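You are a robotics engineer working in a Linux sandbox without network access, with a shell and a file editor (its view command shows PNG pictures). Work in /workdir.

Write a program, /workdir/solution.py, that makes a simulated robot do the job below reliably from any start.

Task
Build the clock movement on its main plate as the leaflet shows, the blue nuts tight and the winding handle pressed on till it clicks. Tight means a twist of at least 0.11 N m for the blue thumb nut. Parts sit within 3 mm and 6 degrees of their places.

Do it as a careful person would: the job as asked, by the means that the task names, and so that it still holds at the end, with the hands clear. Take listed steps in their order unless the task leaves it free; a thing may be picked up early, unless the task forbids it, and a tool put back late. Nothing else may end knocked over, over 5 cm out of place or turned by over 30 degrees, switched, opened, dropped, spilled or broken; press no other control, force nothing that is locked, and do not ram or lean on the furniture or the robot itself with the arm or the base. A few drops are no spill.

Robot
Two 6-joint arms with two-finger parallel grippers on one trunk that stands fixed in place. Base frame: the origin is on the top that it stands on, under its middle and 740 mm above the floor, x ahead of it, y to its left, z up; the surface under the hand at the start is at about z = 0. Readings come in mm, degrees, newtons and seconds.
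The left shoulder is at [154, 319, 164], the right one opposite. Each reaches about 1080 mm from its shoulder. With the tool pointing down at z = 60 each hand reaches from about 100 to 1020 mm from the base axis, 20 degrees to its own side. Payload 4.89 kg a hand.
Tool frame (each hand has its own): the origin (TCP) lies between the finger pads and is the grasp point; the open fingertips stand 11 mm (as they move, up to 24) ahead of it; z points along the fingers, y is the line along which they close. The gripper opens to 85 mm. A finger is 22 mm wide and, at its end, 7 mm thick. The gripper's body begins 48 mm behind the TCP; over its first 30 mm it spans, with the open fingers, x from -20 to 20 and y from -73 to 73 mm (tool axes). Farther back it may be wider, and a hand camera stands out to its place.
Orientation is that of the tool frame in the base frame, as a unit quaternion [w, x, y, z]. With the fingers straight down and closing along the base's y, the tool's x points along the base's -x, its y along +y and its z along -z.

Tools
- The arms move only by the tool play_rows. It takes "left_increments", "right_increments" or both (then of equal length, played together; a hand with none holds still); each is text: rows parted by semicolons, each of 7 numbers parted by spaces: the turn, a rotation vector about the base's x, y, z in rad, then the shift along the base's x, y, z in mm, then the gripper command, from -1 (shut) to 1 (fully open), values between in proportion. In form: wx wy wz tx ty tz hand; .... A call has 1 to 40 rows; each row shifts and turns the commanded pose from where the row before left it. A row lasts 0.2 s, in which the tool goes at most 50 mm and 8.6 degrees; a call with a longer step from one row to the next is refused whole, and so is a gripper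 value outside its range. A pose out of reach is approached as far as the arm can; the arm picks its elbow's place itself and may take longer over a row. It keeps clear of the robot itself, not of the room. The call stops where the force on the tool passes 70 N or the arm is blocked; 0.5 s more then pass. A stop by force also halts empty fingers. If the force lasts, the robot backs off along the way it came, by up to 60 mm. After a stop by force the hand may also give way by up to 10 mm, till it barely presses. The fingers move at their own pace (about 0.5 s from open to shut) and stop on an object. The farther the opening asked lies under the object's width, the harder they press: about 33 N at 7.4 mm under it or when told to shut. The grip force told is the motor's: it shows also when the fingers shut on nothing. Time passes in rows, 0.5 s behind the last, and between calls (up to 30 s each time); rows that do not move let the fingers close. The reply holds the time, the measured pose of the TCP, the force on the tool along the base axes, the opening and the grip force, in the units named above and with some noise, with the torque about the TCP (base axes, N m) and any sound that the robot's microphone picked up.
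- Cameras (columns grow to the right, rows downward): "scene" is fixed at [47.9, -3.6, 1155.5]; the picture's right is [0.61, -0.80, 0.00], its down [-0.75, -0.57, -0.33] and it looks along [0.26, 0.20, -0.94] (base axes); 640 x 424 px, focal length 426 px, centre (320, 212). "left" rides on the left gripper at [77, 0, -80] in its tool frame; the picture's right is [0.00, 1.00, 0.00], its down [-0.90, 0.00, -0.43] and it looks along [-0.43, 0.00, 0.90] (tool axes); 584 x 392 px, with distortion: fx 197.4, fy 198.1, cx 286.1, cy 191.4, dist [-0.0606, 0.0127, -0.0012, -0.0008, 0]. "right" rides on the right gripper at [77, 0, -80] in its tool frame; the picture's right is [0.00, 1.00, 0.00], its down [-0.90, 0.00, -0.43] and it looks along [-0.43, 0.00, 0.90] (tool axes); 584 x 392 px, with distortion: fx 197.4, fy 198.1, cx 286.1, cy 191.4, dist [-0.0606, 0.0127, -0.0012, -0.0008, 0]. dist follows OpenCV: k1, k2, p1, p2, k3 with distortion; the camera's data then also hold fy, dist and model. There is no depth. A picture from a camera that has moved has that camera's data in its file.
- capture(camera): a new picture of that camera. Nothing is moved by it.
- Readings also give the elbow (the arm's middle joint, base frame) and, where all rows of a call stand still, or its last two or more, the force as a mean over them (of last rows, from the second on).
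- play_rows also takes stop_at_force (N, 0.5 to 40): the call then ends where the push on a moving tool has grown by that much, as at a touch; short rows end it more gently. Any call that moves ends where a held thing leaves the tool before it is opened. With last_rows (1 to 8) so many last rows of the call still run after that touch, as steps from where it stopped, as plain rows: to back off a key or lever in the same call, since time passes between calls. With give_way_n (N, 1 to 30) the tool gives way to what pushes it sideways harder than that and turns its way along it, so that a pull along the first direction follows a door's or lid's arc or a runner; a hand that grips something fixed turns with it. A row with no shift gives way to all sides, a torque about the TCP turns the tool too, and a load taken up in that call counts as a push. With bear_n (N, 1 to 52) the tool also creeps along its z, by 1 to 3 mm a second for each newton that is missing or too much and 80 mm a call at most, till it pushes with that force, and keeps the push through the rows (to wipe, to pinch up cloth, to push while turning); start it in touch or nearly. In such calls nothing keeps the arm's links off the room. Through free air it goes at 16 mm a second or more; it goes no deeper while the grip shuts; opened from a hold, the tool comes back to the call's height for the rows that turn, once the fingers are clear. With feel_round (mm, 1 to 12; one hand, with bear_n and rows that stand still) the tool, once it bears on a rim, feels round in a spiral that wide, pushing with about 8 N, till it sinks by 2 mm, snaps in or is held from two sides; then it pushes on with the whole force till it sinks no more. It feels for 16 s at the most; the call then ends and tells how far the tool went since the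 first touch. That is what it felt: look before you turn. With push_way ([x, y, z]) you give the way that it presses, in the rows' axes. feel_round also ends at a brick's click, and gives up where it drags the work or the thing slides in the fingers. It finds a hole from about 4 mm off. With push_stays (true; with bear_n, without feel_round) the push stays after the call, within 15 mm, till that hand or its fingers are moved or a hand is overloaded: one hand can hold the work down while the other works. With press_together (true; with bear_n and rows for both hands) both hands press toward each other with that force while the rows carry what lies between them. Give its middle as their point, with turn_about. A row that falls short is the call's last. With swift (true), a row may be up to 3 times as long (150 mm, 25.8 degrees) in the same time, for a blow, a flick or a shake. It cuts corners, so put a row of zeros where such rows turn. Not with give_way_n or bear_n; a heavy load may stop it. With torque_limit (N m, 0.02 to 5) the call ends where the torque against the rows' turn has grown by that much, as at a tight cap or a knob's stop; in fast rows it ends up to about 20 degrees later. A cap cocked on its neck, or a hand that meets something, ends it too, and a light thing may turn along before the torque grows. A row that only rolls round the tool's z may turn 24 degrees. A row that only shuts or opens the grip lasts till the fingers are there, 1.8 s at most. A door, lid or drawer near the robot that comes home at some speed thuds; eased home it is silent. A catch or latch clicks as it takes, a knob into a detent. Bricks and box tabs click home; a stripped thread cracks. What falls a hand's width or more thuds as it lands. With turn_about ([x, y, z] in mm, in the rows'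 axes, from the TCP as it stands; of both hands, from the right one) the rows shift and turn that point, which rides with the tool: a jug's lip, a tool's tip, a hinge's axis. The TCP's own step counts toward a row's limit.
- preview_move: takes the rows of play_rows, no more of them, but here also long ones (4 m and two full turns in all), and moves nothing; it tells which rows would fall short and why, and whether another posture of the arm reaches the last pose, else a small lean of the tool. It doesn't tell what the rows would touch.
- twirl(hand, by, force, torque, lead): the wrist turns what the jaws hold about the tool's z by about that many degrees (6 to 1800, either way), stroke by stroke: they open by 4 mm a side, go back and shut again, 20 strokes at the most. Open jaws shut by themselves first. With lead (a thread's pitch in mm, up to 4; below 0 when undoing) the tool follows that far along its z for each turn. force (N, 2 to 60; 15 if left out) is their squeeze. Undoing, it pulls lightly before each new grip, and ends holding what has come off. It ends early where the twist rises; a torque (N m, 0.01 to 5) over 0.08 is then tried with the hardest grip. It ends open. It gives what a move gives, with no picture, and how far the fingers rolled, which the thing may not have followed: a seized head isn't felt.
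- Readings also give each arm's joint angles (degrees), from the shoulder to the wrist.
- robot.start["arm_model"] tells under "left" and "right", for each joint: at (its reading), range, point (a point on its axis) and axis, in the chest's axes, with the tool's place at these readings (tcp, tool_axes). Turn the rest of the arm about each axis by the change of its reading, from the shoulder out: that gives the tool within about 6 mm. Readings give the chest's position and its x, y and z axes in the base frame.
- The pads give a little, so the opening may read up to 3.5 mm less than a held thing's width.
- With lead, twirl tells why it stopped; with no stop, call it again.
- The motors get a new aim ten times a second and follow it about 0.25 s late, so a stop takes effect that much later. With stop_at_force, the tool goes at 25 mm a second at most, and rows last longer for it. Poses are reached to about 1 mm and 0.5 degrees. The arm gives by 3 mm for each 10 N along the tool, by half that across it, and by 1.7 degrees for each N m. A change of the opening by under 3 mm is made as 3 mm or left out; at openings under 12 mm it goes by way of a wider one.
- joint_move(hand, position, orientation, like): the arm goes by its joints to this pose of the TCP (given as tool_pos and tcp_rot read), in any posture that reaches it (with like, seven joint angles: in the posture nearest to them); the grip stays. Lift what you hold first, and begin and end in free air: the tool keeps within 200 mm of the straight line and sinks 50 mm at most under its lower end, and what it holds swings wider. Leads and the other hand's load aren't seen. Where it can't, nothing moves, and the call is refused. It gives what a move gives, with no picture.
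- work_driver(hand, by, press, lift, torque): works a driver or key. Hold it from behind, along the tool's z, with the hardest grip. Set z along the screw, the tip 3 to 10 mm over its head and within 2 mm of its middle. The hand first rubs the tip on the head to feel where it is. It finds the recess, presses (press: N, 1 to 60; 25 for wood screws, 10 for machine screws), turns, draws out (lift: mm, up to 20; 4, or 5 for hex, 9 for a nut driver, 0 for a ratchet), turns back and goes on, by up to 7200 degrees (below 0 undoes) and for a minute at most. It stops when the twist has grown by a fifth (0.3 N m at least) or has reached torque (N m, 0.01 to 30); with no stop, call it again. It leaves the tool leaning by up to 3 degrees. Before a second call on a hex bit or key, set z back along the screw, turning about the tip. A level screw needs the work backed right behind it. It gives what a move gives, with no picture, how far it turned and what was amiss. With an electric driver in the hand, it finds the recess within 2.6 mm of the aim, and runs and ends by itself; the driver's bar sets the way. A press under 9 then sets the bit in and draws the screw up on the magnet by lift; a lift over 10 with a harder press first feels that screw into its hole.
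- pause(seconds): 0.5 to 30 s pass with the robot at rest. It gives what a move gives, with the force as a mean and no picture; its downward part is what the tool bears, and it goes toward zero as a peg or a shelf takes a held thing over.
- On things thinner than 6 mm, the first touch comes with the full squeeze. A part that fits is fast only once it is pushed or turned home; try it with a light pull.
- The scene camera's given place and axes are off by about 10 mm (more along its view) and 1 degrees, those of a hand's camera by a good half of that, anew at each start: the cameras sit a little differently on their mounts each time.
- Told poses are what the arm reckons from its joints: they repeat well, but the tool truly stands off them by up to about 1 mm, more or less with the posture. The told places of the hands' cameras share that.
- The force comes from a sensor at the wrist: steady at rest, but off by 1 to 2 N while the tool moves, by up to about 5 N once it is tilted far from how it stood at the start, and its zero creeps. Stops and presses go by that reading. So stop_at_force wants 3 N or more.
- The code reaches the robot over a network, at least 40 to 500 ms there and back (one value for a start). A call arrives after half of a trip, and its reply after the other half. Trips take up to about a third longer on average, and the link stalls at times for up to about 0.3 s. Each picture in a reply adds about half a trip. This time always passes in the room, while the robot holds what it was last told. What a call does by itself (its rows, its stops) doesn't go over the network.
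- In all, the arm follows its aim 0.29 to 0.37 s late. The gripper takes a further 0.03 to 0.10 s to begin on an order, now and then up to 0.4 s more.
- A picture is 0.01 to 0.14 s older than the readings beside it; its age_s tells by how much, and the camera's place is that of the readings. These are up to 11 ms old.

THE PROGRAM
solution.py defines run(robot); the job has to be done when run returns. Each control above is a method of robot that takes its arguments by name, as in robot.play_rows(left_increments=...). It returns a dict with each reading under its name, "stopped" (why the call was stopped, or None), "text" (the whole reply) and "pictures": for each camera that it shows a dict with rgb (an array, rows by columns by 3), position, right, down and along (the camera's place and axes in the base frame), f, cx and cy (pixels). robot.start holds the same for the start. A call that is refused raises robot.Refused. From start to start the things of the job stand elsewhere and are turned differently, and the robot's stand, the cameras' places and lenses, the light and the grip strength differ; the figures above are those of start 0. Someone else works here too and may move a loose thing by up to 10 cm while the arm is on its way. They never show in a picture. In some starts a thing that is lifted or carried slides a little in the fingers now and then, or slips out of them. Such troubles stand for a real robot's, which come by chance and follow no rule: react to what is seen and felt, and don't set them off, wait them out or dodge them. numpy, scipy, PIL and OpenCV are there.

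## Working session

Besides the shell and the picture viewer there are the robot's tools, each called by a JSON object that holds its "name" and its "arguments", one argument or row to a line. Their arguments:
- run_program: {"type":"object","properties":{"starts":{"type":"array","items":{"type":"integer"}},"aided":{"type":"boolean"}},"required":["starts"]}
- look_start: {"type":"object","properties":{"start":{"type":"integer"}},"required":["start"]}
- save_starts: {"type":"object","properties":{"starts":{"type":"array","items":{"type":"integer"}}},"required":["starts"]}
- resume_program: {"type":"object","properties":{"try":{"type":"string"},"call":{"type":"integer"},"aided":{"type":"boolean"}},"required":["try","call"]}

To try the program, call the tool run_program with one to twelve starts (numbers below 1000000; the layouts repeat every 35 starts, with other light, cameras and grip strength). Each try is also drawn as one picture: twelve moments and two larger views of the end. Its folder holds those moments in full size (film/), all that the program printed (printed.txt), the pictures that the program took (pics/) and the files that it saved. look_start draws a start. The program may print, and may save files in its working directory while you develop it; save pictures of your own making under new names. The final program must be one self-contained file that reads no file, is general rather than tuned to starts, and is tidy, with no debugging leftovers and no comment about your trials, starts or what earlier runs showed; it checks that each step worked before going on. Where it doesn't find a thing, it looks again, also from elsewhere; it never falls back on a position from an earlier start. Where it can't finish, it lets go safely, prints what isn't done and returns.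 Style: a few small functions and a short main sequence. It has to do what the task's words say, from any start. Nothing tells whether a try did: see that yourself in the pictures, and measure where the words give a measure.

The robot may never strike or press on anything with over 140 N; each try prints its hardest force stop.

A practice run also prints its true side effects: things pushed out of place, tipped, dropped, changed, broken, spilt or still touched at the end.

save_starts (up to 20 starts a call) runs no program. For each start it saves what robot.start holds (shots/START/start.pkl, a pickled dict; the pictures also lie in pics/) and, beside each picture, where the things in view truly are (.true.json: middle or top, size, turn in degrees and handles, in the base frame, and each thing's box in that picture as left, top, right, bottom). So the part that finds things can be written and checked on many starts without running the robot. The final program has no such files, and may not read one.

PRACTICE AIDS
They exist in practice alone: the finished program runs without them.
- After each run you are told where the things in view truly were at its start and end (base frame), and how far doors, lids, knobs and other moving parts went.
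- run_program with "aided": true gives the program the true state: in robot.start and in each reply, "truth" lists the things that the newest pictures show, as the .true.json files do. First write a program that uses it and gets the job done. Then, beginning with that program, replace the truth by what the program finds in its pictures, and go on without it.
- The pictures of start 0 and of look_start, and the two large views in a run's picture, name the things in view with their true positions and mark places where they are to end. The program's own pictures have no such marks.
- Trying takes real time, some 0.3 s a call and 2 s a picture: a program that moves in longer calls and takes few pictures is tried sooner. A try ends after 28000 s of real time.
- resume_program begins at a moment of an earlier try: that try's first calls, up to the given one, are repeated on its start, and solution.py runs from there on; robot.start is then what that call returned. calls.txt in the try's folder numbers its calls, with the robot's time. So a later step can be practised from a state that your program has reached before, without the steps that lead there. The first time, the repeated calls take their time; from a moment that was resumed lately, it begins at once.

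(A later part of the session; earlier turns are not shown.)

```bash
cd /workdir; cat dev.json; wc -l src/*; cat stub.py
```

```text
{"ckpt":"v/ck_034_start232.pkl","stop":2}
    96 src/10_base.py
   130 src/20_solids.py
    73 src/30_kit.py
   259 src/35_vision.py
   359 src/37_search.py
   187 src/40_arm.py
   154 src/50_cell.py
   113 src/55_survey.py
   291 src/60_plan.py
   307 src/70_build.py
    12 src/90_main.py
  1981 total
import sys; sys.path.insert(0,'/workdir')
def run(robot):
    import harness; harness.main(robot)
```

```bash
cd /workdir; cat harness.py; cat build.sh; cat ed.py
```

```text
"""development harness round core.py: logs, checkpoints, records"""
import sys,time,pickle,types,json,os,traceback,io
import core
from core import *
np.set_printoptions(precision=1,suppress=True,linewidth=200)
S=types.SimpleNamespace(calls=0,t=0.,truth=[],log=None,t0=time.time(),rec=[],cell=None,depth=0)
NAME={'barrel':'mainspring barrel','centre':'centre wheel','third':'third wheel','fourth':'fourth wheel','escape':'escape wheel','fork':'pallet fork','balance':'balance wheel','ratchet':'ratchet wheel','pillar':'brass pillar','nut':'blue thumb nut','handle':'winding handle'}
def log(*a):
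    S.log.write('[%d %.0f %.0f] '%(S.calls,S.t,time.time()-S.t0)+' '.join(str(x) for x in a)+'\n'); S.log.flush()
class Rec:
    def __init__(s,robot): s.r=robot; s.start=robot.start; s.Refused=robot.Refused
    def __getattr__(s,n):
        f=getattr(s.r,n)
        def g(**k):
            r=f(**k); S.calls+=1; S.t=r.get('time',S.t)
            if S.t>5200: raise KeyboardInterrupt('dev time limit')
            if n=='capture': S.truth=r.get('truth',[])
            if n!='preview_move' and (r.get('stopped') or r.get('heard')):
                h=S.cell.hand.side; log('   *',n,str(r.get('stopped'))[:70],r.get('heard') or '',np.array(r[h+'_tool_pos'])+S.cell.hand.offset,'F',np.array(r[h+'_ft_force']),'w',r[h+'_grip_width'])
            if n=='preview_move' and 'every row' not in r['text']: log('   refused',S.goal,r['text'][:150].replace('\n',' '))
            if n=='twirl': log('   twirl',r['text'][-330:].replace('\n',' | '))
            return r
        return g
class P(pickle.Pickler):
    keep=False
    def persistent_id(s,o):
        if isinstance(o,Rec): return 'robot'
        if isinstance(o,Kind): return 'kind:'+o.name
        if isinstance(o,View) and not s.keep: return 'view'
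        if isinstance(o,np.ndarray) and o.ndim==3 and o.dtype==np.uint8 and not s.keep: return 'view'
class U(pickle.Unpickler):
    robot=None
    def persistent_load(s,k): return s.robot if k=='robot' else None if k=='view' else KINDS[k[5:]]
def slim(v):
    w=View.__new__(View); w.__dict__={k:x for k,x in v.__dict__.items() if k not in('slopes','chances','evidence','finger_mask')}
    w.hand=types.SimpleNamespace(mount=v.hand.mount,offset=v.hand.offset,pose=v.hand.pose,width=v.hand.width,side=v.hand.side); return w
def record(tag,**k):
    p=P(S.recf); p.keep=True; p.dump(dict(tag=tag,call=S.calls,truth=S.truth,**{a:slim(b) if isinstance(b,View) else [slim(v) for v in b] if a=='views' else b for a,b in k.items()})); S.recf.flush()
def records(f):
    f=open(f,'rb')
    while True:
        try: yield U(f).load()
        except EOFError: return
def true_of(kind,pose):
    c=pose((-4.6,0,21) if kind.name=='fork' else kind.middle)
    T=[t for t in S.truth if t['name']==NAME.get(kind.name,kind.name)]
    t=min(T,key=lambda t:np.linalg.norm(t['centre']-c),default=None)
    return 'true%s t%s'%(np.array(t['centre'])-c,t.get('tilt')) if t and np.linalg.norm(t['centre']-c)<60 else ''
def sp(p): return '%s %s t%.0f su%.2f'%(p.kind.name,p.middle,p.pose.tilt,p.support)
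def wrap(name,before=None,after=None,owner=core):
    if not hasattr(owner,name): return
    f=getattr(owner,name)
    def g(*a,**k):
        if before: before(*a,**k)
        r=f(*a,**k)
        if after: after(r,*a,**k)
        return r
    setattr(owner,name,g)
def checkpoint(cell,*a):
    n=len(cell.built); P(open(f'ck{n}.pkl','wb')).dump(cell); log('=== step',n,a[0])
def install():
    exec(open('/workdir/probes.py').read(),globals())
def main(robot):
    S.log=open('log.txt','w'); S.recf=open('rec.pkl','wb'); r=Rec(robot); cfg=json.load(open('/workdir/dev.json')); install()
    init=Cell.__init__
    def cell_init(self,robot):
        if cfg.get('ckpt'):
            u=U(open('/workdir/'+cfg['ckpt'],'rb')); u.robot=r; self.__dict__=u.load().__dict__
            for h in self.hands: h.reply=robot.start
            core.survey=lambda cell:None; core.STEPS_ALL=core.STEPS
        else: init(self,robot)
        S.cell=self
    Cell.__init__=cell_init
    fit=core.fit_part; todo=iter(range(99))
    def fit_part(cell,*step):
        k=next(todo)
        if k<len(cell.built): return
        if k>=cfg.get('stop',99): raise Trouble('dev stop')
        checkpoint(cell,*step); fit(cell,*step)
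    core.fit_part=fit_part
    core.print=lambda *a:(log('PRINT',*a),print(*a))
    try:
        if cfg.get('script'):
            Cell(r); exec(open('/workdir/'+cfg['script']).read(),dict(globals(),cell=S.cell,robot=r))
        else: core.run(r)
    except (Exception,KeyboardInterrupt):
        log(traceback.format_exc()); print(traceback.format_exc()[-600:])
    import resource
    print('rss',resource.getrusage(0).ru_maxrss//1000,'cpu %.0f'%time.process_time(),'built',len(S.cell.built),'calls',S.calls,'sim %.0f real %.0f'%(S.t,time.time()-S.t0))
#!/bin/bash
cd /workdir; python3 - <<'P'
import glob
open('core.py','w').write('\n\n'.join(open(f).read() for f in sorted(glob.glob('src/*.py'))))
P
def sub(f,a,b):
    f='/workdir/'+f; s=open(f).read(); assert s.count(a)==1,(f,a,s.count(a)); open(f,'w').write(s.replace(a,b))
def between(f,a,b,new):
    f='/workdir/'+f; s=open(f).read(); i=s.index(a); j=s.index(b,i) if b else len(s); open(f,'w').write(s[:i]+new+s[j:])
```

```bash
cd /workdir; cat src/10_base.py src/40_arm.py src/50_cell.py
```

```text
"""Builds the clock movement on its main plate, in the leaflet's order.

The hand cameras are set on the plate, and the parts are found by laying models of them on the pictures' colours and
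edges. For each step a hand looks closely at the part, stands it up first if it lies, puts it on its pin and looks
whether it sits. After a slip or a missed grip the part is looked for again.
"""
import collections
import contextlib
import functools
import heapq
import itertools

import cv2
import numpy as np
from scipy import ndimage
from scipy.spatial.transform import Rotation

AHEAD, ASIDE, UP = np.eye(3)
DOWN = np.diag([-1.0, 1.0, -1.0])


class Trouble(Exception):
    """A step did not work out."""


def unit(v):
    v = np.asarray(v, float)
    return v / np.maximum(np.linalg.norm(v, axis=-1, keepdims=True), 1e-9)


def turn(axis, degrees):
    return cv2.Rodrigues(unit(axis) * np.radians(degrees))[0]


def heading(degrees):
    return np.array([np.cos(np.radians(degrees)), np.sin(np.radians(degrees)), 0.0])


def angle(a, b):
    return np.degrees(np.arccos(np.clip(unit(a) @ unit(b), -1, 1)))


def swing(a, b):
    """The shortest turn that takes direction a to direction b."""
    axis = np.cross(a, b)
    return turn(axis if np.linalg.norm(axis) > 1e-9 else (1, 0, 0), angle(a, b))


def frame(z, x):
    """Axes with the given z, and their x as near to the given one as may be."""
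    z = unit(z)
    x = unit(x - z * (z @ x))
    return np.array([x, np.cross(z, x), z]).T


class Pose:
    """A place p and axes R; pose(points) maps points out of its frame."""

    def __init__(self, p=(0, 0, 0), R=np.eye(3)):
        self.p, self.R = np.array(p, float), np.array(R, float)

    def __call__(self, points):
        return np.asarray(points, float) @ self.R.T + self.p

    def __matmul__(self, other):
        return Pose(self(other.p), self.R @ other.R)

    def __add__(self, shift):
        return Pose(self.p + shift, self.R)

    def inverse(self):
        return Pose(-self.p @ self.R, self.R.T)

    def local(self, points):
        return (np.asarray(points, float) - self.p) @ self.R

    def nudged(self, step):
        """Shifted by step[:3] and turned about its own origin by the rotation vector step[3:]."""
        return Pose(self.p + step[:3], cv2.Rodrigues(np.array(step[3:], float))[0] @ self.R)

    def step_to(self, other):
        return np.r_[other.p - self.p, Rotation.from_matrix(other.R @ self.R.T).as_rotvec()]

    @property
    def axis(self):
        return self.R[:, 2]

    @property
    def tilt(self):
        return angle(self.axis, UP)


@functools.cache
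def downward(yaw, lean=0):
    """Tool axes with the fingers down, leaning about the line along which they close."""
    return turn(UP, yaw) @ turn(ASIDE, lean) @ DOWN
# ---------------------------------------------------------------- the arms

UPPER_ARM, FOREARM, WRIST_LINK, HAND_LENGTH = 425.0, 392.0, 100.0, 242.0
SHOULDER_OFFSET, WRIST_OFFSET = 138.0, 134.0
STILL = [np.zeros(6)] * 2
READY, RAISED, PARKED = (0, 400, 620, 90, 90, 0), (20, 380, 880, 90, 90, 0), (90, 280, 935, 90, 90, 0)


class Linkage:
    """One arm's geometry. A posture is (azimuth, wrist radius, wrist height, pitch, lean, roll)."""

    def __init__(self, start, side):
        self.foot = np.add(start["arm_model"][side]["point"][0], start["chest position"])
        self.mirror = np.array([1.0, -np.sign(self.foot[1]), 1.0])

    def plane(self, azimuth):
        return heading(azimuth) * self.mirror, heading(azimuth + 90) * self.mirror

    def posture(self, tool):
        wrist = tool.p - HAND_LENGTH * tool.axis - self.foot
        x, y, z = (wrist * self.mirror)
        radius = np.sqrt(max(x * x + y * y - WRIST_OFFSET ** 2, 0))
        azimuth = np.degrees(np.arctan2(y, x) - np.arctan2(WRIST_OFFSET, radius))
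        out, side = self.plane(azimuth)
        pitch = np.degrees(np.arctan2(tool.axis @ out, -tool.axis[2]))
        link = np.cos(np.radians(pitch)) * out + np.sin(np.radians(pitch)) * UP
        roll = np.degrees(np.arctan2(tool.R[:, 1] @ link, -tool.R[:, 0] @ link))
        return np.array([azimuth, radius, z + self.foot[2], 90 - pitch, angle(tool.axis, side), roll])

    def tool(self, posture):
        azimuth, radius, height, pitch, lean, roll = posture
        out, side = self.plane(azimuth)
        pitch, lean, roll = np.radians([pitch, lean, roll])
        link = np.sin(pitch) * out + np.cos(pitch) * UP
        z = np.cos(lean) * side + np.sin(lean) * (np.cos(pitch) * out - np.sin(pitch) * UP)
        x = -np.cos(roll) * link + np.sin(roll) * np.cross(z, -link)
        wrist = self.foot + radius * out + WRIST_OFFSET * side + (height - self.foot[2]) * UP
        return Pose(wrist + HAND_LENGTH * z, np.c_[x, np.cross(z, x), z])

    def links(self, posture, spare=12):
        """Balls (x, y, z, radius) that cover the arm, or None where the posture is too near its limits."""
        azimuth, radius, height, pitch, lean, roll = posture
        out, side = self.plane(azimuth)
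        r = radius - WRIST_LINK * np.sin(np.radians(pitch))
        h = height - self.foot[2] - WRIST_LINK * np.cos(np.radians(pitch))
        bend = (r * r + h * h - UPPER_ARM ** 2 - FOREARM ** 2) / (2 * UPPER_ARM * FOREARM)
        margins = 180 - abs(roll), radius - 168, 177 - abs(azimuth), 77 - abs(lean - 90), 500 * (0.994 - abs(bend))
        if min(margins) < spare:
            return None
        bend = np.arccos(np.clip(bend, -1, 1))
        lift = np.arctan2(r, h) - np.arctan2(FOREARM * np.sin(bend), UPPER_ARM + FOREARM * np.cos(bend))
        elbow = self.foot + UPPER_ARM * (np.sin(lift) * out + np.cos(lift) * UP)
        knuckle = self.foot + r * out + h * UP
        tool = self.tool(posture)
        wrist = tool.p - HAND_LENGTH * tool.axis
        chain = [(self.foot + SHOULDER_OFFSET * side, 62), (elbow + SHOULDER_OFFSET * side, 68), (elbow, 72),
                 (knuckle + 30 * unit(knuckle - elbow), 55), (knuckle + WRIST_OFFSET * side, 55), (wrist, 55),
                 (tool.p - 120 * tool.axis, 45)]
        return np.vstack([np.linspace(np.r_[a], np.r_[b], 6) for a, b in zip(chain, chain[1:])])

    def arc(self, start, goal, pace=49.0):
        """Tool poses from start to goal, swinging round the arm's foot."""
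        a, b = self.posture(start), self.posture(goal)
        count = 1
        while True:
            poses = [self.tool(posture) for posture in np.linspace(a, b, count + 1)]
            for pose, z in zip(poses, np.linspace(start.p[2], goal.p[2], count + 1)):
                pose.p[2] = z
            steps = np.array([p.step_to(q) for p, q in zip(poses, poses[1:])])
            excess = (np.linalg.norm(steps.reshape(-1, 2, 3), axis=2) / (pace, 0.147)).max()
            if excess <= 1:
                return poses
            count = max(count + 1, int(count * excess))


def row_text(steps, grip):
    return "; ".join(" ".join(f"{v:.5f}" for v in (*step[3:], *step[:3], grip)) for step in steps)


class Hand:
    """One arm with its gripper and camera.

    The offset brings its readings into line with the other arm's; the load is the part last taken, in the tool's frame.
    """

    def __init__(self, robot, side):
        self.robot, self.side = robot, side
        self.linkage = Linkage(robot.start, side)
        self.reply = robot.start
        self.opening, self.load, self.last_sound = 85.0, None, ""
        self.mount, self.offset = Pose(), np.zeros(3)

    def reading(self, name):
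        return np.array(self.reply[f"{self.side}_{name}"])

    @property
    def pose(self):
        w, x, y, z = self.reading("tcp_rot")
        return Pose(self.reading("tool_pos") + self.offset, Rotation.from_quat([x, y, z, w]).as_matrix())

    @property
    def width(self):
        return float(self.reading("grip_width"))

    @property
    def push(self):
        """The upward force on the tool."""
        return float(self.reading("ft_force")[2])

    def play(self, steps, **options):
        """Plays the steps; tells whether something stopped them."""
        for i in range(0, len(steps), 40):
            rows = {f"{self.side}_increments": row_text(steps[i:i + 40], self.opening / 42.5 - 1)}
            try:
                self.reply = self.robot.play_rows(**rows, **options)
            except self.robot.Refused as refusal:
                raise Trouble(f"a move was refused: {refusal}") from refusal
            self.last_sound = str(self.reply.get("heard") or self.last_sound)
            if self.reply["stopped"]:
                return True
        return False

    def allows(self, poses):
        """Whether the arm can go through these poses without meeting the robot."""
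        poses = [poses[i] for i in np.unique(np.linspace(0, len(poses) - 1, 41).round().astype(int))]
        rows = row_text([a.step_to(b) for a, b in zip(poses, poses[1:])], self.opening / 42.5 - 1)
        try:
            return "every row is in reach" in self.robot.preview_move(**{f"{self.side}_increments": rows})["text"]
        except self.robot.Refused:
            return False

    def look(self):
        return View(self.robot.capture(camera=self.side)["pictures"][self.side], self)

    def follow(self, poses, rest=1, **options):
        return self.play([a.step_to(b) for a, b in zip(poses, poses[1:])] + [np.zeros(6)] * rest, **options)

    def slide(self, goal, pace=45.0, **options):
        return self.follow(line(self.pose, goal, pace), **options)

    def settle(self, goal):
        """Corrects the pose till the readings agree with the goal."""
        for _ in range(5):
            if self.slide(goal, 10, rest=2):
                raise Trouble(f"the hand was stopped: {self.reply['stopped']}")
            error = self.pose.step_to(goal)
            if np.linalg.norm(error[:2]) < 0.35 and abs(error[2]) < 1 and np.linalg.norm(error[3:]) < 0.005:
                return

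    def lower(self, height, slowly=7.0, force=4.0):
        """Goes straight down, the last stretch slowly, and tells whether it met something.

        A touch well above the height is only believed when it comes again.
        """
        free = self.push
        while True:
            start = self.pose
            drop = max(start.p[2] - height, 0.0)
            depths = [d for d in range(int(drop) + 1) if d % 4 == 0 or not 3 < d < drop - slowly] + [drop]
            if not self.follow([start + UP * -depth for depth in depths], rest=2, stop_at_force=force):
                return False
            self.ease_off(free)
            if self.pose.p[2] > start.p[2] - 1.5 or self.pose.p[2] < height + 4.5:
                return True

    def ease_off(self, free):
        for _ in range(5):
            if self.push - free > 1.5:
                self.play([np.r_[0, 0, 0.2 + 0.25 * (self.push - free), 0, 0, 0], *STILL])

    def lift(self, height, pace=8.0):
        if self.slide(self.pose + height * UP, pace):
            raise Trouble(f"the lift was cut short: {self.reply['stopped']}")

    @property
    def holds(self):
        return self.opening == 0 and self.width > 1.2

    def grip(self, opening):
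        self.opening = min(opening, 85.0)
        self.play(STILL)


def line(start, goal, pace=45.0):
    step = start.step_to(goal)
    count = int(max(1, np.ceil(np.linalg.norm(step[:3]) / pace), np.ceil(np.linalg.norm(step[3:]) / 0.148)))
    return [start.nudged(step * k / count) for k in range(count + 1)]
# ---------------------------------------------------------------- getting about

TRAVEL = 170.0
STAND = [drum(106, 0, 40), block((-50, 50), (-30, 30), (40, 95)), block((-140, 76), (-28, 28), (92, 108)),
         bar((-20, 0, 100), (-140, 0, 1000), 44, 44, normal=unit((15, 0, 2)))]


def easel(foot, half_width):
    return block((-half_width, half_width), (0, 300), (-150, 0)).moved(foot @ Pose(R=turn(AHEAD, 60)))


def furniture(plate):
    """The two walls, the neighbouring kit, the bench's edge, and the room within which the two leaflets stand."""
    return placed([block((628, 1500), (-1500, 1500), (0, 2000)), block((-1500, 1500), (436, 1500), (0, 2000)),
                   block((-1000, -425), (-120, 230), (0, 100)), block((-600, 600), (-900, -308), (-2, 0)),
                   easel(Pose((-660, 238, 0)), 240), easel(Pose((0, 235, 0)), 250)], plate)


@functools.cache
def hand_skin(opening):
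    """Points on the fingers' ends, and sparser ones on the rest of the hand."""
    solids = gripper(opening)
    return skin(solids[:4], 2.5), skin(solids[4:], 7)


def raised(pose, height=TRAVEL):
    return pose + UP * max(0.0, height - pose.p[2])


def viewpoints(target, height, yaw, tilt=0.0):
    """Tool poses from which the camera sees the target, those nearest to the wish first."""
    choices = itertools.product(range(-180, 180, 20), (0, -0.5, 0.5, -1, 1, -1.6, 1.6), (0, 25, 60, 110, 180))
    for swerve, aside, extra in sorted(choices, key=lambda c: abs(c[0]) / 50 + abs(c[1]) * 1.5 + c[2] / 50):
        axes = downward(yaw + swerve, -tilt)
        far = height + extra
        yield Pose(target + axes @ (0.4 * (far + 80) - 77, aside * far, -far), axes)


class Cell:
    """Both hands, of which one works while the other is parked, and all they must keep clear of."""

    def __init__(self, robot):
        self.hands = Hand(robot, "left"), Hand(robot, "right")
        self.hand = self.hands[1]
        self.body = STAND + [drum(156, 0, 235, at=hand.linkage.foot[:2]) for hand in self.hands]
        self.plate = self.floor = self.last_seen = None
        self.furniture, self.main_plate = [], []
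        self.parts, self.built, self.failures = [], [], []

    def set_plate(self, plate):
        self.plate, self.furniture, self.main_plate = plate, furniture(plate), placed(PLATE, plate)
        self.last_seen = plate.p

    def spread(self):
        """Brings each arm to its own side, first the one that stands farther in."""
        for self.hand in sorted(self.hands, key=lambda hand: -hand.linkage.posture(hand.pose)[0]):
            self.go(self.hand.linkage.tool(READY))
        self.hand = self.hands[1]

    def park(self):
        if not all(self.go(self.hand.linkage.tool(posture)) for posture in (RAISED, PARKED)):
            raise Trouble(f"the {self.hand.side} arm could not be parked")

    def use(self, hand):
        if hand is not self.hand:
            self.park()
            self.hand = hand

    def by_ease(self, point):
        """The hands, the one that works more easily at this point first."""
        return sorted(self.hands, key=lambda hand: abs(np.linalg.norm((point - hand.linkage.foot)[:2]) - 540))

    def obstacles(self, but=None):
        parts = [solid for part in self.parts + self.built if part is not but for solid in part.solids]
        return self.main_plate + parts + (self.floor.pegs if self.floor else [])

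    def arm_fits(self, hand, tool, obstacles=(), spare=12):
        links = hand.linkage.links(hand.linkage.posture(tool), spare)
        if links is None:
            return False
        centres, radii = links[:, :3], links[:, 3]
        return (all((solid.distance(centres) > radii + spare).all() for solid in self.furniture)
                and all((solid.distance(centres) > radii + 6).all() for solid in nearby(obstacles, centres, 70))
                and (centres[:, 2] > radii + 15).all())

    def clearance(self, hand, tool, opening, obstacles, rises=(0,)):
        """How far the hand stays from everything at this pose and so far above it; negative where it cannot be."""
        fingers, rest = (tool(points) for points in hand_skin(round(opening)))
        if rest[:, 2].min() < 13 or not self.arm_fits(hand, tool, obstacles):
            return -1.0
        fixed = self.furniture + self.body
        return min(gap(np.vstack([fingers + rise * UP for rise in rises]), obstacles), gap(rest, obstacles, 19) - 4,
                   gap(fingers, fixed, 17) - 2, gap(rest, fixed, 22) - 7)

    def skim(self, poses):
        """The poses at the least heights at which the hand and its load pass well over everything on the bench."""
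        load = self.hand.load
        points = np.vstack([load.pose(load.kind.skin), *hand_skin(round(self.hand.width))])[::5]
        bounds, heights = np.array([solid.bounds for solid in self.obstacles()]), []
        for pose in poses:
            places = pose(points)[:, None]
            over = ((places[..., :2] > bounds[:, :2] - 18) & (places[..., :2] < bounds[:, 3:5] + 18)).all(-1)
            heights.append(pose.p[2] + 12 + (np.where(over, bounds[:, 5], 12) - places[..., 2]).max())
        return [Pose((*pose.p[:2], z), pose.R) for pose, z in zip(poses, ndimage.maximum_filter1d(heights, 3))]

    def crossings(self, goal):
        """Ways across to over the goal. A load is kept low where that can be done, so that it cannot fall far."""
        hand, obstacles = self.hand, self.obstacles()
        start, end = raised(hand.pose), raised(goal)
        if hand.holds:
            low = self.skim(hand.linkage.arc(start, end, 25))
            if all(self.clearance(hand, pose, hand.width, obstacles) > 0.5 for pose in low):
                yield low
        azimuth, radius, *_, roll = (hand.linkage.posture(start) + hand.linkage.posture(end)) / 2
        detours = [hand.linkage.tool((min(azimuth, most), max(radius, 400), height, 90, 90, roll))
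                   for most in (35, 10) for height in (450, 600, 800)]
        spare = 12 if self.arm_fits(hand, start) else -3
        for stops in [(start, end)] + [(start, detour, end) for detour in detours]:
            across = [pose for a, b in zip(stops, stops[1:]) for pose in hand.linkage.arc(a, b)[1:]]
            if all(self.arm_fits(hand, pose, spare=spare) for pose in across):
                yield [start, *across]

    def route(self, goal, onward=()):
        """Poses that lead up, over and down to the goal, from where the onward ones can follow; or None."""
        for across in self.crossings(goal):
            stops = [self.hand.pose, *across, goal]
            poses = stops[:1] + [pose for a, b in zip(stops, stops[1:]) for pose in line(a, b, 49.5)[1:]]
            if self.hand.allows([*poses, *onward]):
                return poses
        return None

    def go(self, goal, onward=()):
        """Moves there if there is a way; tells whether there was."""
        poses = self.route(goal, onward)
        if poses and (self.hand.follow(poses) or np.linalg.norm(self.hand.pose.p - goal.p) > 6):
            raise Trouble(f"the way was cut short: {self.hand.reply['stopped']}")
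        return poses is not None

    def rise(self):
        """Raises the hand, by way of a step toward the plate where it is too near the robot to go straight up."""
        start = self.hand.pose
        for shift in (0, 15, 40, 80):
            step = shift * unit((self.plate.p - start.p) * (1, 1, 0)) if shift else 0
            poses = line(start, start + step, 15) + line(start + step, raised(start) + 2 * step, 15)[1:]
            if self.hand.allows(poses):
                self.hand.follow(poses)
                return

    def look_at(self, target, height, yaw, tilt=0.0):
        """A list with one picture of the target, empty if the working hand finds no viewpoint."""
        hand, obstacles = self.hand, self.obstacles()
        free = (pose for pose in viewpoints(target, height, yaw, tilt)
                if self.clearance(hand, pose, max(hand.opening, hand.width), obstacles) > 12)
        return [hand.look()] if any(self.go(pose) for pose in itertools.islice(free, 8)) else []
```

```bash
cd /workdir; cat src/70_build.py src/90_main.py
```

```text
# ---------------------------------------------------------------- handling the parts

NUT_TORQUE, NUT_LEAD, MOST_PRESS = 0.16, 1.5, 48.0


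def reachable_plan(cell, part, seat):
    """The working hand's first plan whose two ends the robot agrees to, or None."""
    refused = []
    for plan in itertools.islice(plans(cell, cell.hand, part, seat), 60):
        for tool in (part.pose @ plan.grip.tool, plan.goal @ plan.grip.tool):
            if any(np.abs(tool.step_to(other)).max() < 0.01 for other in refused):
                break
            if not cell.route(tool):
                refused.append(tool)
                cell.failures.append((cell.hand, tool))
                break
        else:
            return plan
        if len(refused) > 12:
            break
    return None


def approach(cell, parts, seat):
    """Picks a part and a hand, and looks closely; returns the part as it is seen, and a plan or None."""
    parts = sorted(parts, key=lambda part: (not part.is_upright, np.linalg.norm(part.middle - cell.hand.pose.p)))
    plan = next(filter(None, (best_plan(cell, part, seat) for part in parts)), None)
    part = plan.part if plan else parts[0]
    cell.use(plan.hand if plan else cell.by_ease(part.middle)[0])
    cell.last_seen = part.middle
    seen = [other for other in inspect(cell, part.middle)
            if other.kind is part.kind and np.linalg.norm(other.middle - part.middle) < 25]
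    if not seen:
        raise Trouble(f"the {part.kind.name} is not where it was thought to be")
    part = min(seen, key=lambda other: np.linalg.norm(other.middle - part.middle))
    return part, reachable_plan(cell, part, seat)


def go_over(cell, tool, height):
    if not cell.go(tool + height * UP, [tool]):
        cell.failures.append((cell.hand, tool))
        raise Trouble("no way was found")


def take(cell, part, grip):
    """Grips the part, after a last look at it from right above."""
    hand, name = cell.hand, part.kind.name
    hand.opening = grip.opening
    go_over(cell, part.pose @ grip.tool, HOVER)
    view = hand.look()
    seen = Part(part.kind, part.pose).fit(part.views + [view], part.screens, (2, 1.5))
    in_sight = len(visible_edges(view, seen.solids, part.screens)[0]) > 25
    if in_sight and edge_support(part.kind.shape, seen.pose, [view], part.screens) < 0.45 * seen.support:
        cell.failures.append((hand, part.pose @ grip.tool))
        raise Trouble(f"the {name} is no longer where it was")
    part.pose += seen.middle - part.middle
    goal = part.pose @ grip.tool
    hand.settle(goal + 18 * UP)
    hand.lower(goal.p[2])
    x, _, z, _, lean, _ = Pose().step_to(goal.inverse() @ hand.pose)
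    if hand.pose.p[2] - goal.p[2] < 3:
        hand.grip(0)
    if not hand.holds or abs(hand.width - grip.width) > grip.doubt:
        cell.failures.append((hand, goal))
        hand.grip(grip.opening)
        raise Trouble(f"the grip on the {name} missed")
    cell.parts.remove(part)
    hand.last_sound = ""
    hand.load = Part(part.kind, (grip.tool @ Pose().nudged(np.array([x, 0, z, 0, lean, 0]))).inverse())


def check_load(hand, view):
    """Notes how the view shows the load in the fingers, where it may have slid or turned; tells if it shows well."""
    kind, pads = hand.load.kind, Pose((0, 0, fingertip(hand.width) - 5))
    if not hand.holds:
        raise Trouble(f"the {kind.name} slipped out")
    shape, tool = placed(hand.load.solids, pads.inverse()), hand.pose @ pads
    slack, fits = (1, 0.5, 0.03, 1e-4, 1e-4, 1e-4 if kind.is_round else 0.01), []
    for drop, lean in (*itertools.product(np.arange(3, 14, 1.5), [0]), *itertools.product((0, 5), range(-27, 28, 9))):
        pose = fit_edges(shape, tool @ Pose((0, 0, drop), turn(ASIDE, lean)), [view], slack, (3, 2, 1.5), axes=tool.R)
        fits.append((edge_support(shape, pose, [view]) - 0.11 * bool(drop) - 0.16 * bool(lean), pose))
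    support, pose = max(fits, key=lambda item: item[0])
    hand.load.pose = hand.pose.inverse() @ pose @ pads.inverse() @ hand.load.pose
    return support > 0.3


def let_go(hand, width, play):
    hand.grip(width + 5)
    hand.grip(width + play)


def put_down(cell, place):
    """Sets the load down on the bench in this pose."""
    hand, load = cell.hand, cell.hand.load
    go_over(cell, place @ load.pose.inverse(), 20)
    check_load(hand, hand.look())
    goal = place @ load.pose.inverse()
    hand.settle(goal + 10 * UP)
    hand.lower(goal.p[2] - 3, slowly=13, force=3.5)
    cell.parts.append(Part(load.kind, hand.pose @ load.pose))
    if 30 < place.tilt < 80:  # it will lean on the fingers, which must neither catch in its spokes nor tip it back
        hand.grip(hand.width + 5)
        back = hand.pose + (40 * unit(hand.pose.axis * (-1, -1, 0)) + 12 * UP)
        if cell.clearance(hand, back, hand.width, cell.obstacles(but=cell.parts[-1])) > 0:
            hand.slide(back, 4)
    else:
        let_go(hand, hand.width, 12)
    hand.lift(30)


def set_aside(cell, plan):
    """Puts the load down on any free spot, or else where it came from."""
    hand = cell.hand
    grip = plan.grip._replace(tool=hand.load.pose.inverse())
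    across, _, down = (plan.goal @ grip.tool).R[2]
    spots = free_spots(cell, hand, plan.part, cell.hands)
    places = Planner(cell, hand, plan.part).set_downs(grip, np.degrees(np.arctan2(across, -down)), spots)
    for place in [place for _, place in itertools.islice(places, 3)] + [plan.part.pose]:
        if hand.holds:
            with contextlib.suppress(Trouble):
                put_down(cell, place)


def as_seen(cell, view, seat, screens):
    """The seat's pose by where this view shows the plate."""
    screens = screens + [solid for part in cell.built for solid in part.solids]
    plate = fit_edges(PLATE, cell.plate, [view], (2, 2, 1, 1e-5, 1e-5, 0.003), (3, 2, 1.5, 1.5), screens, 2)
    return plate @ cell.plate.inverse() @ seat


def slide_on(hand, seated, entry):
    """Lowers the load over its pin; the heights are the tool's, at the seat and where the pin is met."""
    for _ in range(3):
        if hand.pose.p[2] < entry - 4 or not hand.lower(max(entry - 5, seated - 2), slowly=9):
            hand.lower(seated - 2, force=6)
        if hand.holds and hand.pose.p[2] > seated + 2.5:
            free = hand.push
            hand.play(STILL + STILL[:1], bear_n=8, feel_round=5)
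            hand.ease_off(free)
        if not hand.holds:
            raise Trouble(f"the {hand.load.kind.name} slipped out")
        if hand.pose.p[2] < seated + 2.5:
            return
    raise Trouble(f"the {hand.load.kind.name} would not go on its pin")


def put_on(cell, seat, entry):
    """Brings the load over its pin and lowers it as far as it goes."""
    hand, load, rise = cell.hand, cell.hand.load, entry - seat.p[2]
    go_over(cell, seat @ load.pose.inverse(), rise + 12)
    view = hand.look()
    if not check_load(hand, view) or (hand.pose @ load.pose).tilt > 5:
        raise Trouble(f"the {load.kind.name} has turned in the fingers")
    goal = as_seen(cell, view, seat, placed(load.solids, hand.pose)) @ load.pose.inverse()
    hand.settle(goal + (rise + 4) * UP)
    if load.kind.name == "nut":
        hand.lower(goal.p[2], slowly=15)
    else:
        slide_on(hand, goal.p[2], goal.p[2] + rise)


def tighten(hand):
    """Turns the nut until the twist is reached. The jaws end open, and wider than its head if they had hold of it."""
    for _ in range(6):
        hand.reply = hand.robot.twirl(hand=hand.side, by=900, force=15, torque=NUT_TORQUE, lead=NUT_LEAD)
        hand.opening = hand.width
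        if hand.width < 21:
            break
        if "torque asked" in (hand.reply["stopped"] or ""):
            return
    raise Trouble("the nut did not come tight")


def press_home(hand):
    free = hand.push
    for _ in range(30):
        if "snap" not in hand.last_sound and hand.push - free < MOST_PRESS:
            hand.play([np.r_[0, 0, -1.5, 0, 0, 0], *STILL])
    hand.ease_off(free)
    if "snap" not in hand.last_sound:
        raise Trouble("the handle did not click")


FASTENINGS = {"nut": tighten, "handle": press_home}


def sits_right(cell, kind, seat):
    """Whether a look from above shows the part on its seat, rather than higher on its pin or turned."""
    view, screens = cell.hand.look(), [solid for part in cell.built for solid in part.solids]
    seat = as_seen(cell, view, seat, placed(kind.shape, seat))
    right = [seat + height * UP for height in range(-2, 3)]
    wrong = [seat + height * UP for height in (*range(4, 12), *range(12, 45, 2))]
    wrong += [seat @ Pose(R=turn(UP, yaw)) for yaw in range(-35, 36, 7) if yaw and kind.name == "fork"]
    best, other = (max(edge_support(kind.shape, pose, [view], screens) for pose in poses) for poses in (right, wrong))
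    return best > max(0.33, (0.87 if kind.name == "pillar" else 0.97) * other)


def look_on_pin(cell, kind, seat):
    """The parts of this kind that a close look shows on the seat's pin, at any height."""
    hunches = [Part(kind, seat @ Pose(height * UP, turn(UP, yaw))) for height in range(0, 40, 6)
               for yaw in (range(0, 360, 20) if kind.name == "fork" and not height else [0])]
    return [part for part in inspect(cell, seat(kind.middle), hunches=hunches)
            if part.kind is kind and np.linalg.norm(seat.local(part.pose.p)[:2]) < 3]


def confirm(cell, kind, seat):
    """Counts the part as built in if it shows on its seat, at a glance or else at a close look."""
    if not sits_right(cell, kind, seat):
        seated = [part for part in look_on_pin(cell, kind, seat) if abs(part.pose.p[2] - seat.p[2]) < 2.2
                  and (kind.name != "fork" or angle(part.pose.R[:, 0], seat.R[:, 0]) < 3.5)]
        if not seated:
            raise Trouble(f"the {kind.name} does not show on its seat")
        cell.parts.remove(seated[0])
    cell.built.append(Part(kind, seat))


def carry_out(cell, plan, entry):
    """Takes the part, and puts it down or builds it in as planned."""
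    hand, kind = cell.hand, plan.part.kind
    take(cell, plan.part, plan.grip)
    try:
        if kind.name not in FASTENINGS or np.linalg.norm((plan.part.pose.p - plan.goal.p)[:2]) > 2.5:
            hand.lift(24)
            if not plan.is_seat:
                return put_down(cell, plan.goal)
            put_on(cell, plan.goal, entry)
        if kind.name in FASTENINGS:
            FASTENINGS[kind.name](hand)
    except Trouble:
        cell.last_seen = hand.pose.p
        if hand.holds:
            set_aside(cell, plan)
        raise
    cell.last_seen = plan.goal(kind.middle)
    let_go(hand, plan.grip.width, 6)
    hand.lift(30)
    confirm(cell, kind, plan.goal)


def shove(cell, part):
    """Pushes the part a little way with the shut fingers."""
    hand = cell.hand
    free_hand(cell)
    hand.grip(0)
    for _, (start, end) in itertools.islice(Planner(cell, hand, part).shoves(), 8):
        if cell.go(start + HOVER * UP, [start, end]):
            hand.settle(start + 18 * UP)
            cell.failures.append((hand, start))
            if not hand.lower(start.p[2]):
                hand.slide(end, 3, stop_at_force=8)
                part.pose += hand.pose.p - start.p
            hand.slide(hand.pose + (4 * unit(start.p - end.p) + 4 * UP))
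            return hand.lift(40)


def make_room(cell, part):
    """Moves a neighbour of the part away, or else the part itself."""
    neighbours = [other for other in cell.parts if other is not part and distance(other.solids, part.middle) < 50]
    plan = approach(cell, neighbours, None)[1] if any(best_plan(cell, other, None) for other in neighbours) else None
    if plan:
        carry_out(cell, plan, None)
    else:
        shove(cell, part)


def free_hand(cell):
    """Opens and raises the hand. What it still holds is first lowered onto whatever is under it."""
    hand = cell.hand
    if hand.holds:
        hand.lower(0)
    hand.grip(max(hand.opening, hand.width + 8))
    cell.rise()


def recover(cell, kind, seat):
    """Frees the hand; if a part has gone missing, looks on the seat's pin and round where it last was."""
    free_hand(cell)
    if kind in missing(cell) and np.linalg.norm((cell.last_seen - seat(kind.middle))[:2]) < 40:
        look_on_pin(cell, kind, seat)
    if missing(cell):
        inspect(cell, cell.last_seen * (1, 1, 0), 140, (-135, -45, 45, 135))


def fit_part(cell, name, seat, entry):
    """Brings a part of this kind to its seat, standing it up or making room round it first where that is needed."""
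    kind, seat, count, mishaps = KINDS[name], cell.plate @ seat, len(cell.built), 0
    for _ in range(18):
        try:
            if mishaps:
                recover(cell, kind, seat)
            parts = locate(cell, kind)
            if not parts:
                break
            part, plan = approach(cell, parts, seat)
            if plan and (mishaps < 4 or plan.is_seat):
                carry_out(cell, plan, entry)
            elif not mishaps:
                raise Trouble(f"no grip on the {name} was found")
            else:
                make_room(cell, part)
            if len(cell.built) > count:
                return
            mishaps = 0
        except (Trouble, cell.hand.robot.Refused) as trouble:
            print(f"Trying again: {trouble}.")
            mishaps += 1
    raise Trouble(f"the {name} could not be fitted")
def run(robot):
    cell = Cell(robot)
    try:
        survey(cell)
        for step in STEPS:
            fit_part(cell, *step)
        print("The movement is built.")
    except Exception as error:
        print(f"Stopped: {error}. Not fitted: {', '.join(name for name, *_ in STEPS[len(cell.built):])}.")
    with contextlib.suppress(Trouble):
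        free_hand(cell)
        cell.park()
```

{"name": "resume_program", "arguments": {
  "try": "034_start232",
  "call": 174
}}

```text
start 232: the program ran to its end; ended at 581 s after 120 calls; force stops 0; side effects: none; picture: runs/040_start232/film.png
truly, at the start (base frame, mm): mainspring barrel middle [95.0, -6.0, 21.0], turned -81.0 degrees; third wheel middle [244.0, 143.0, 19.0], turned -124.0 degrees; fourth wheel middle [-5.0, 124.0, 21.0], turned -9.0 degrees; escape wheel middle [312.0, 190.0, 29.0], turned 134.0 degrees; pallet fork middle [107.0, 115.0, 21.0], turned 83.0 degrees; balance wheel middle [208.0, 285.0, 29.0], turned 46.0 degrees; ratchet wheel middle [441.0, 225.0, 14.0], turned -72.0 degrees; barrel bridge middle [366.0, -198.0, 20.0], turned -76.0 degrees; train bridge middle [211.0, -260.0, 20.0], turned -76.0 degrees; brass pillar middle [424.0, 72.0, 30.0], turned -179.0 degrees; brass pillar middle [105.0, -87.0, 22.0], turned -42.0 degrees; brass pillar middle [338.0, -48.0, 22.0], turned 28.0 degrees; brass pillar middle [216.0, -90.0, 28.0], turned -173.0 degrees; blue thumb nut middle [293.0, 144.0, 7.0], turned 82.0 degrees; blue thumb nut middle [459.0, 49.0, 7.0], turned 19.0 degrees; blue thumb nut middle [483.0, 333.0, 7.0], turned -178.0 degrees
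truly, at the end (base frame, mm): mainspring barrel middle [234.0, 78.0, 49.0], turned -64.0 degrees; centre wheel middle [254.0, 50.0, 49.0], turned 130.0 degrees; third wheel middle [244.0, 143.0, 19.0], turned -124.0 degrees; fourth wheel middle [-5.0, 124.0, 21.0], turned -9.0 degrees; escape wheel middle [312.0, 190.0, 29.0], turned 134.0 degrees; pallet fork middle [107.0, 115.0, 21.0], turned 83.0 degrees; balance wheel middle [208.0, 285.0, 29.0], turned 46.0 degrees; ratchet wheel middle [441.0, 225.0, 14.0], turned -72.0 degrees; barrel bridge middle [366.0, -198.0, 20.0], turned -76.0 degrees; train bridge middle [211.0, -260.0, 20.0], turned -76.0 degrees; brass pillar middle [424.0, 72.0, 30.0], turned -179.0 degrees; brass pillar middle [338.0, -48.0, 22.0], turned 28.0 degrees; brass pillar middle [216.0, -90.0, 28.0], turned -173.0 degrees; blue thumb nut middle [293.0, 144.0, 7.0], turned 82.0 degrees; blue thumb nut middle [459.0, 49.0, 7.0], turned 19.0 degrees; blue thumb nut middle [483.0, 333.0, 7.0], turned -178.0 degrees
Trying again: the centre is not where it was thought to be.
Stopped: dev stop. Not fitted: third, fourth, escape, fork, balance, pillar, pillar, pillar, pillar, barrel bridge, train bridge, nut, nut, nut, nut, ratchet, handle.
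rss 183 cpu 23 built 2 calls 120 sim 581 real 195
```

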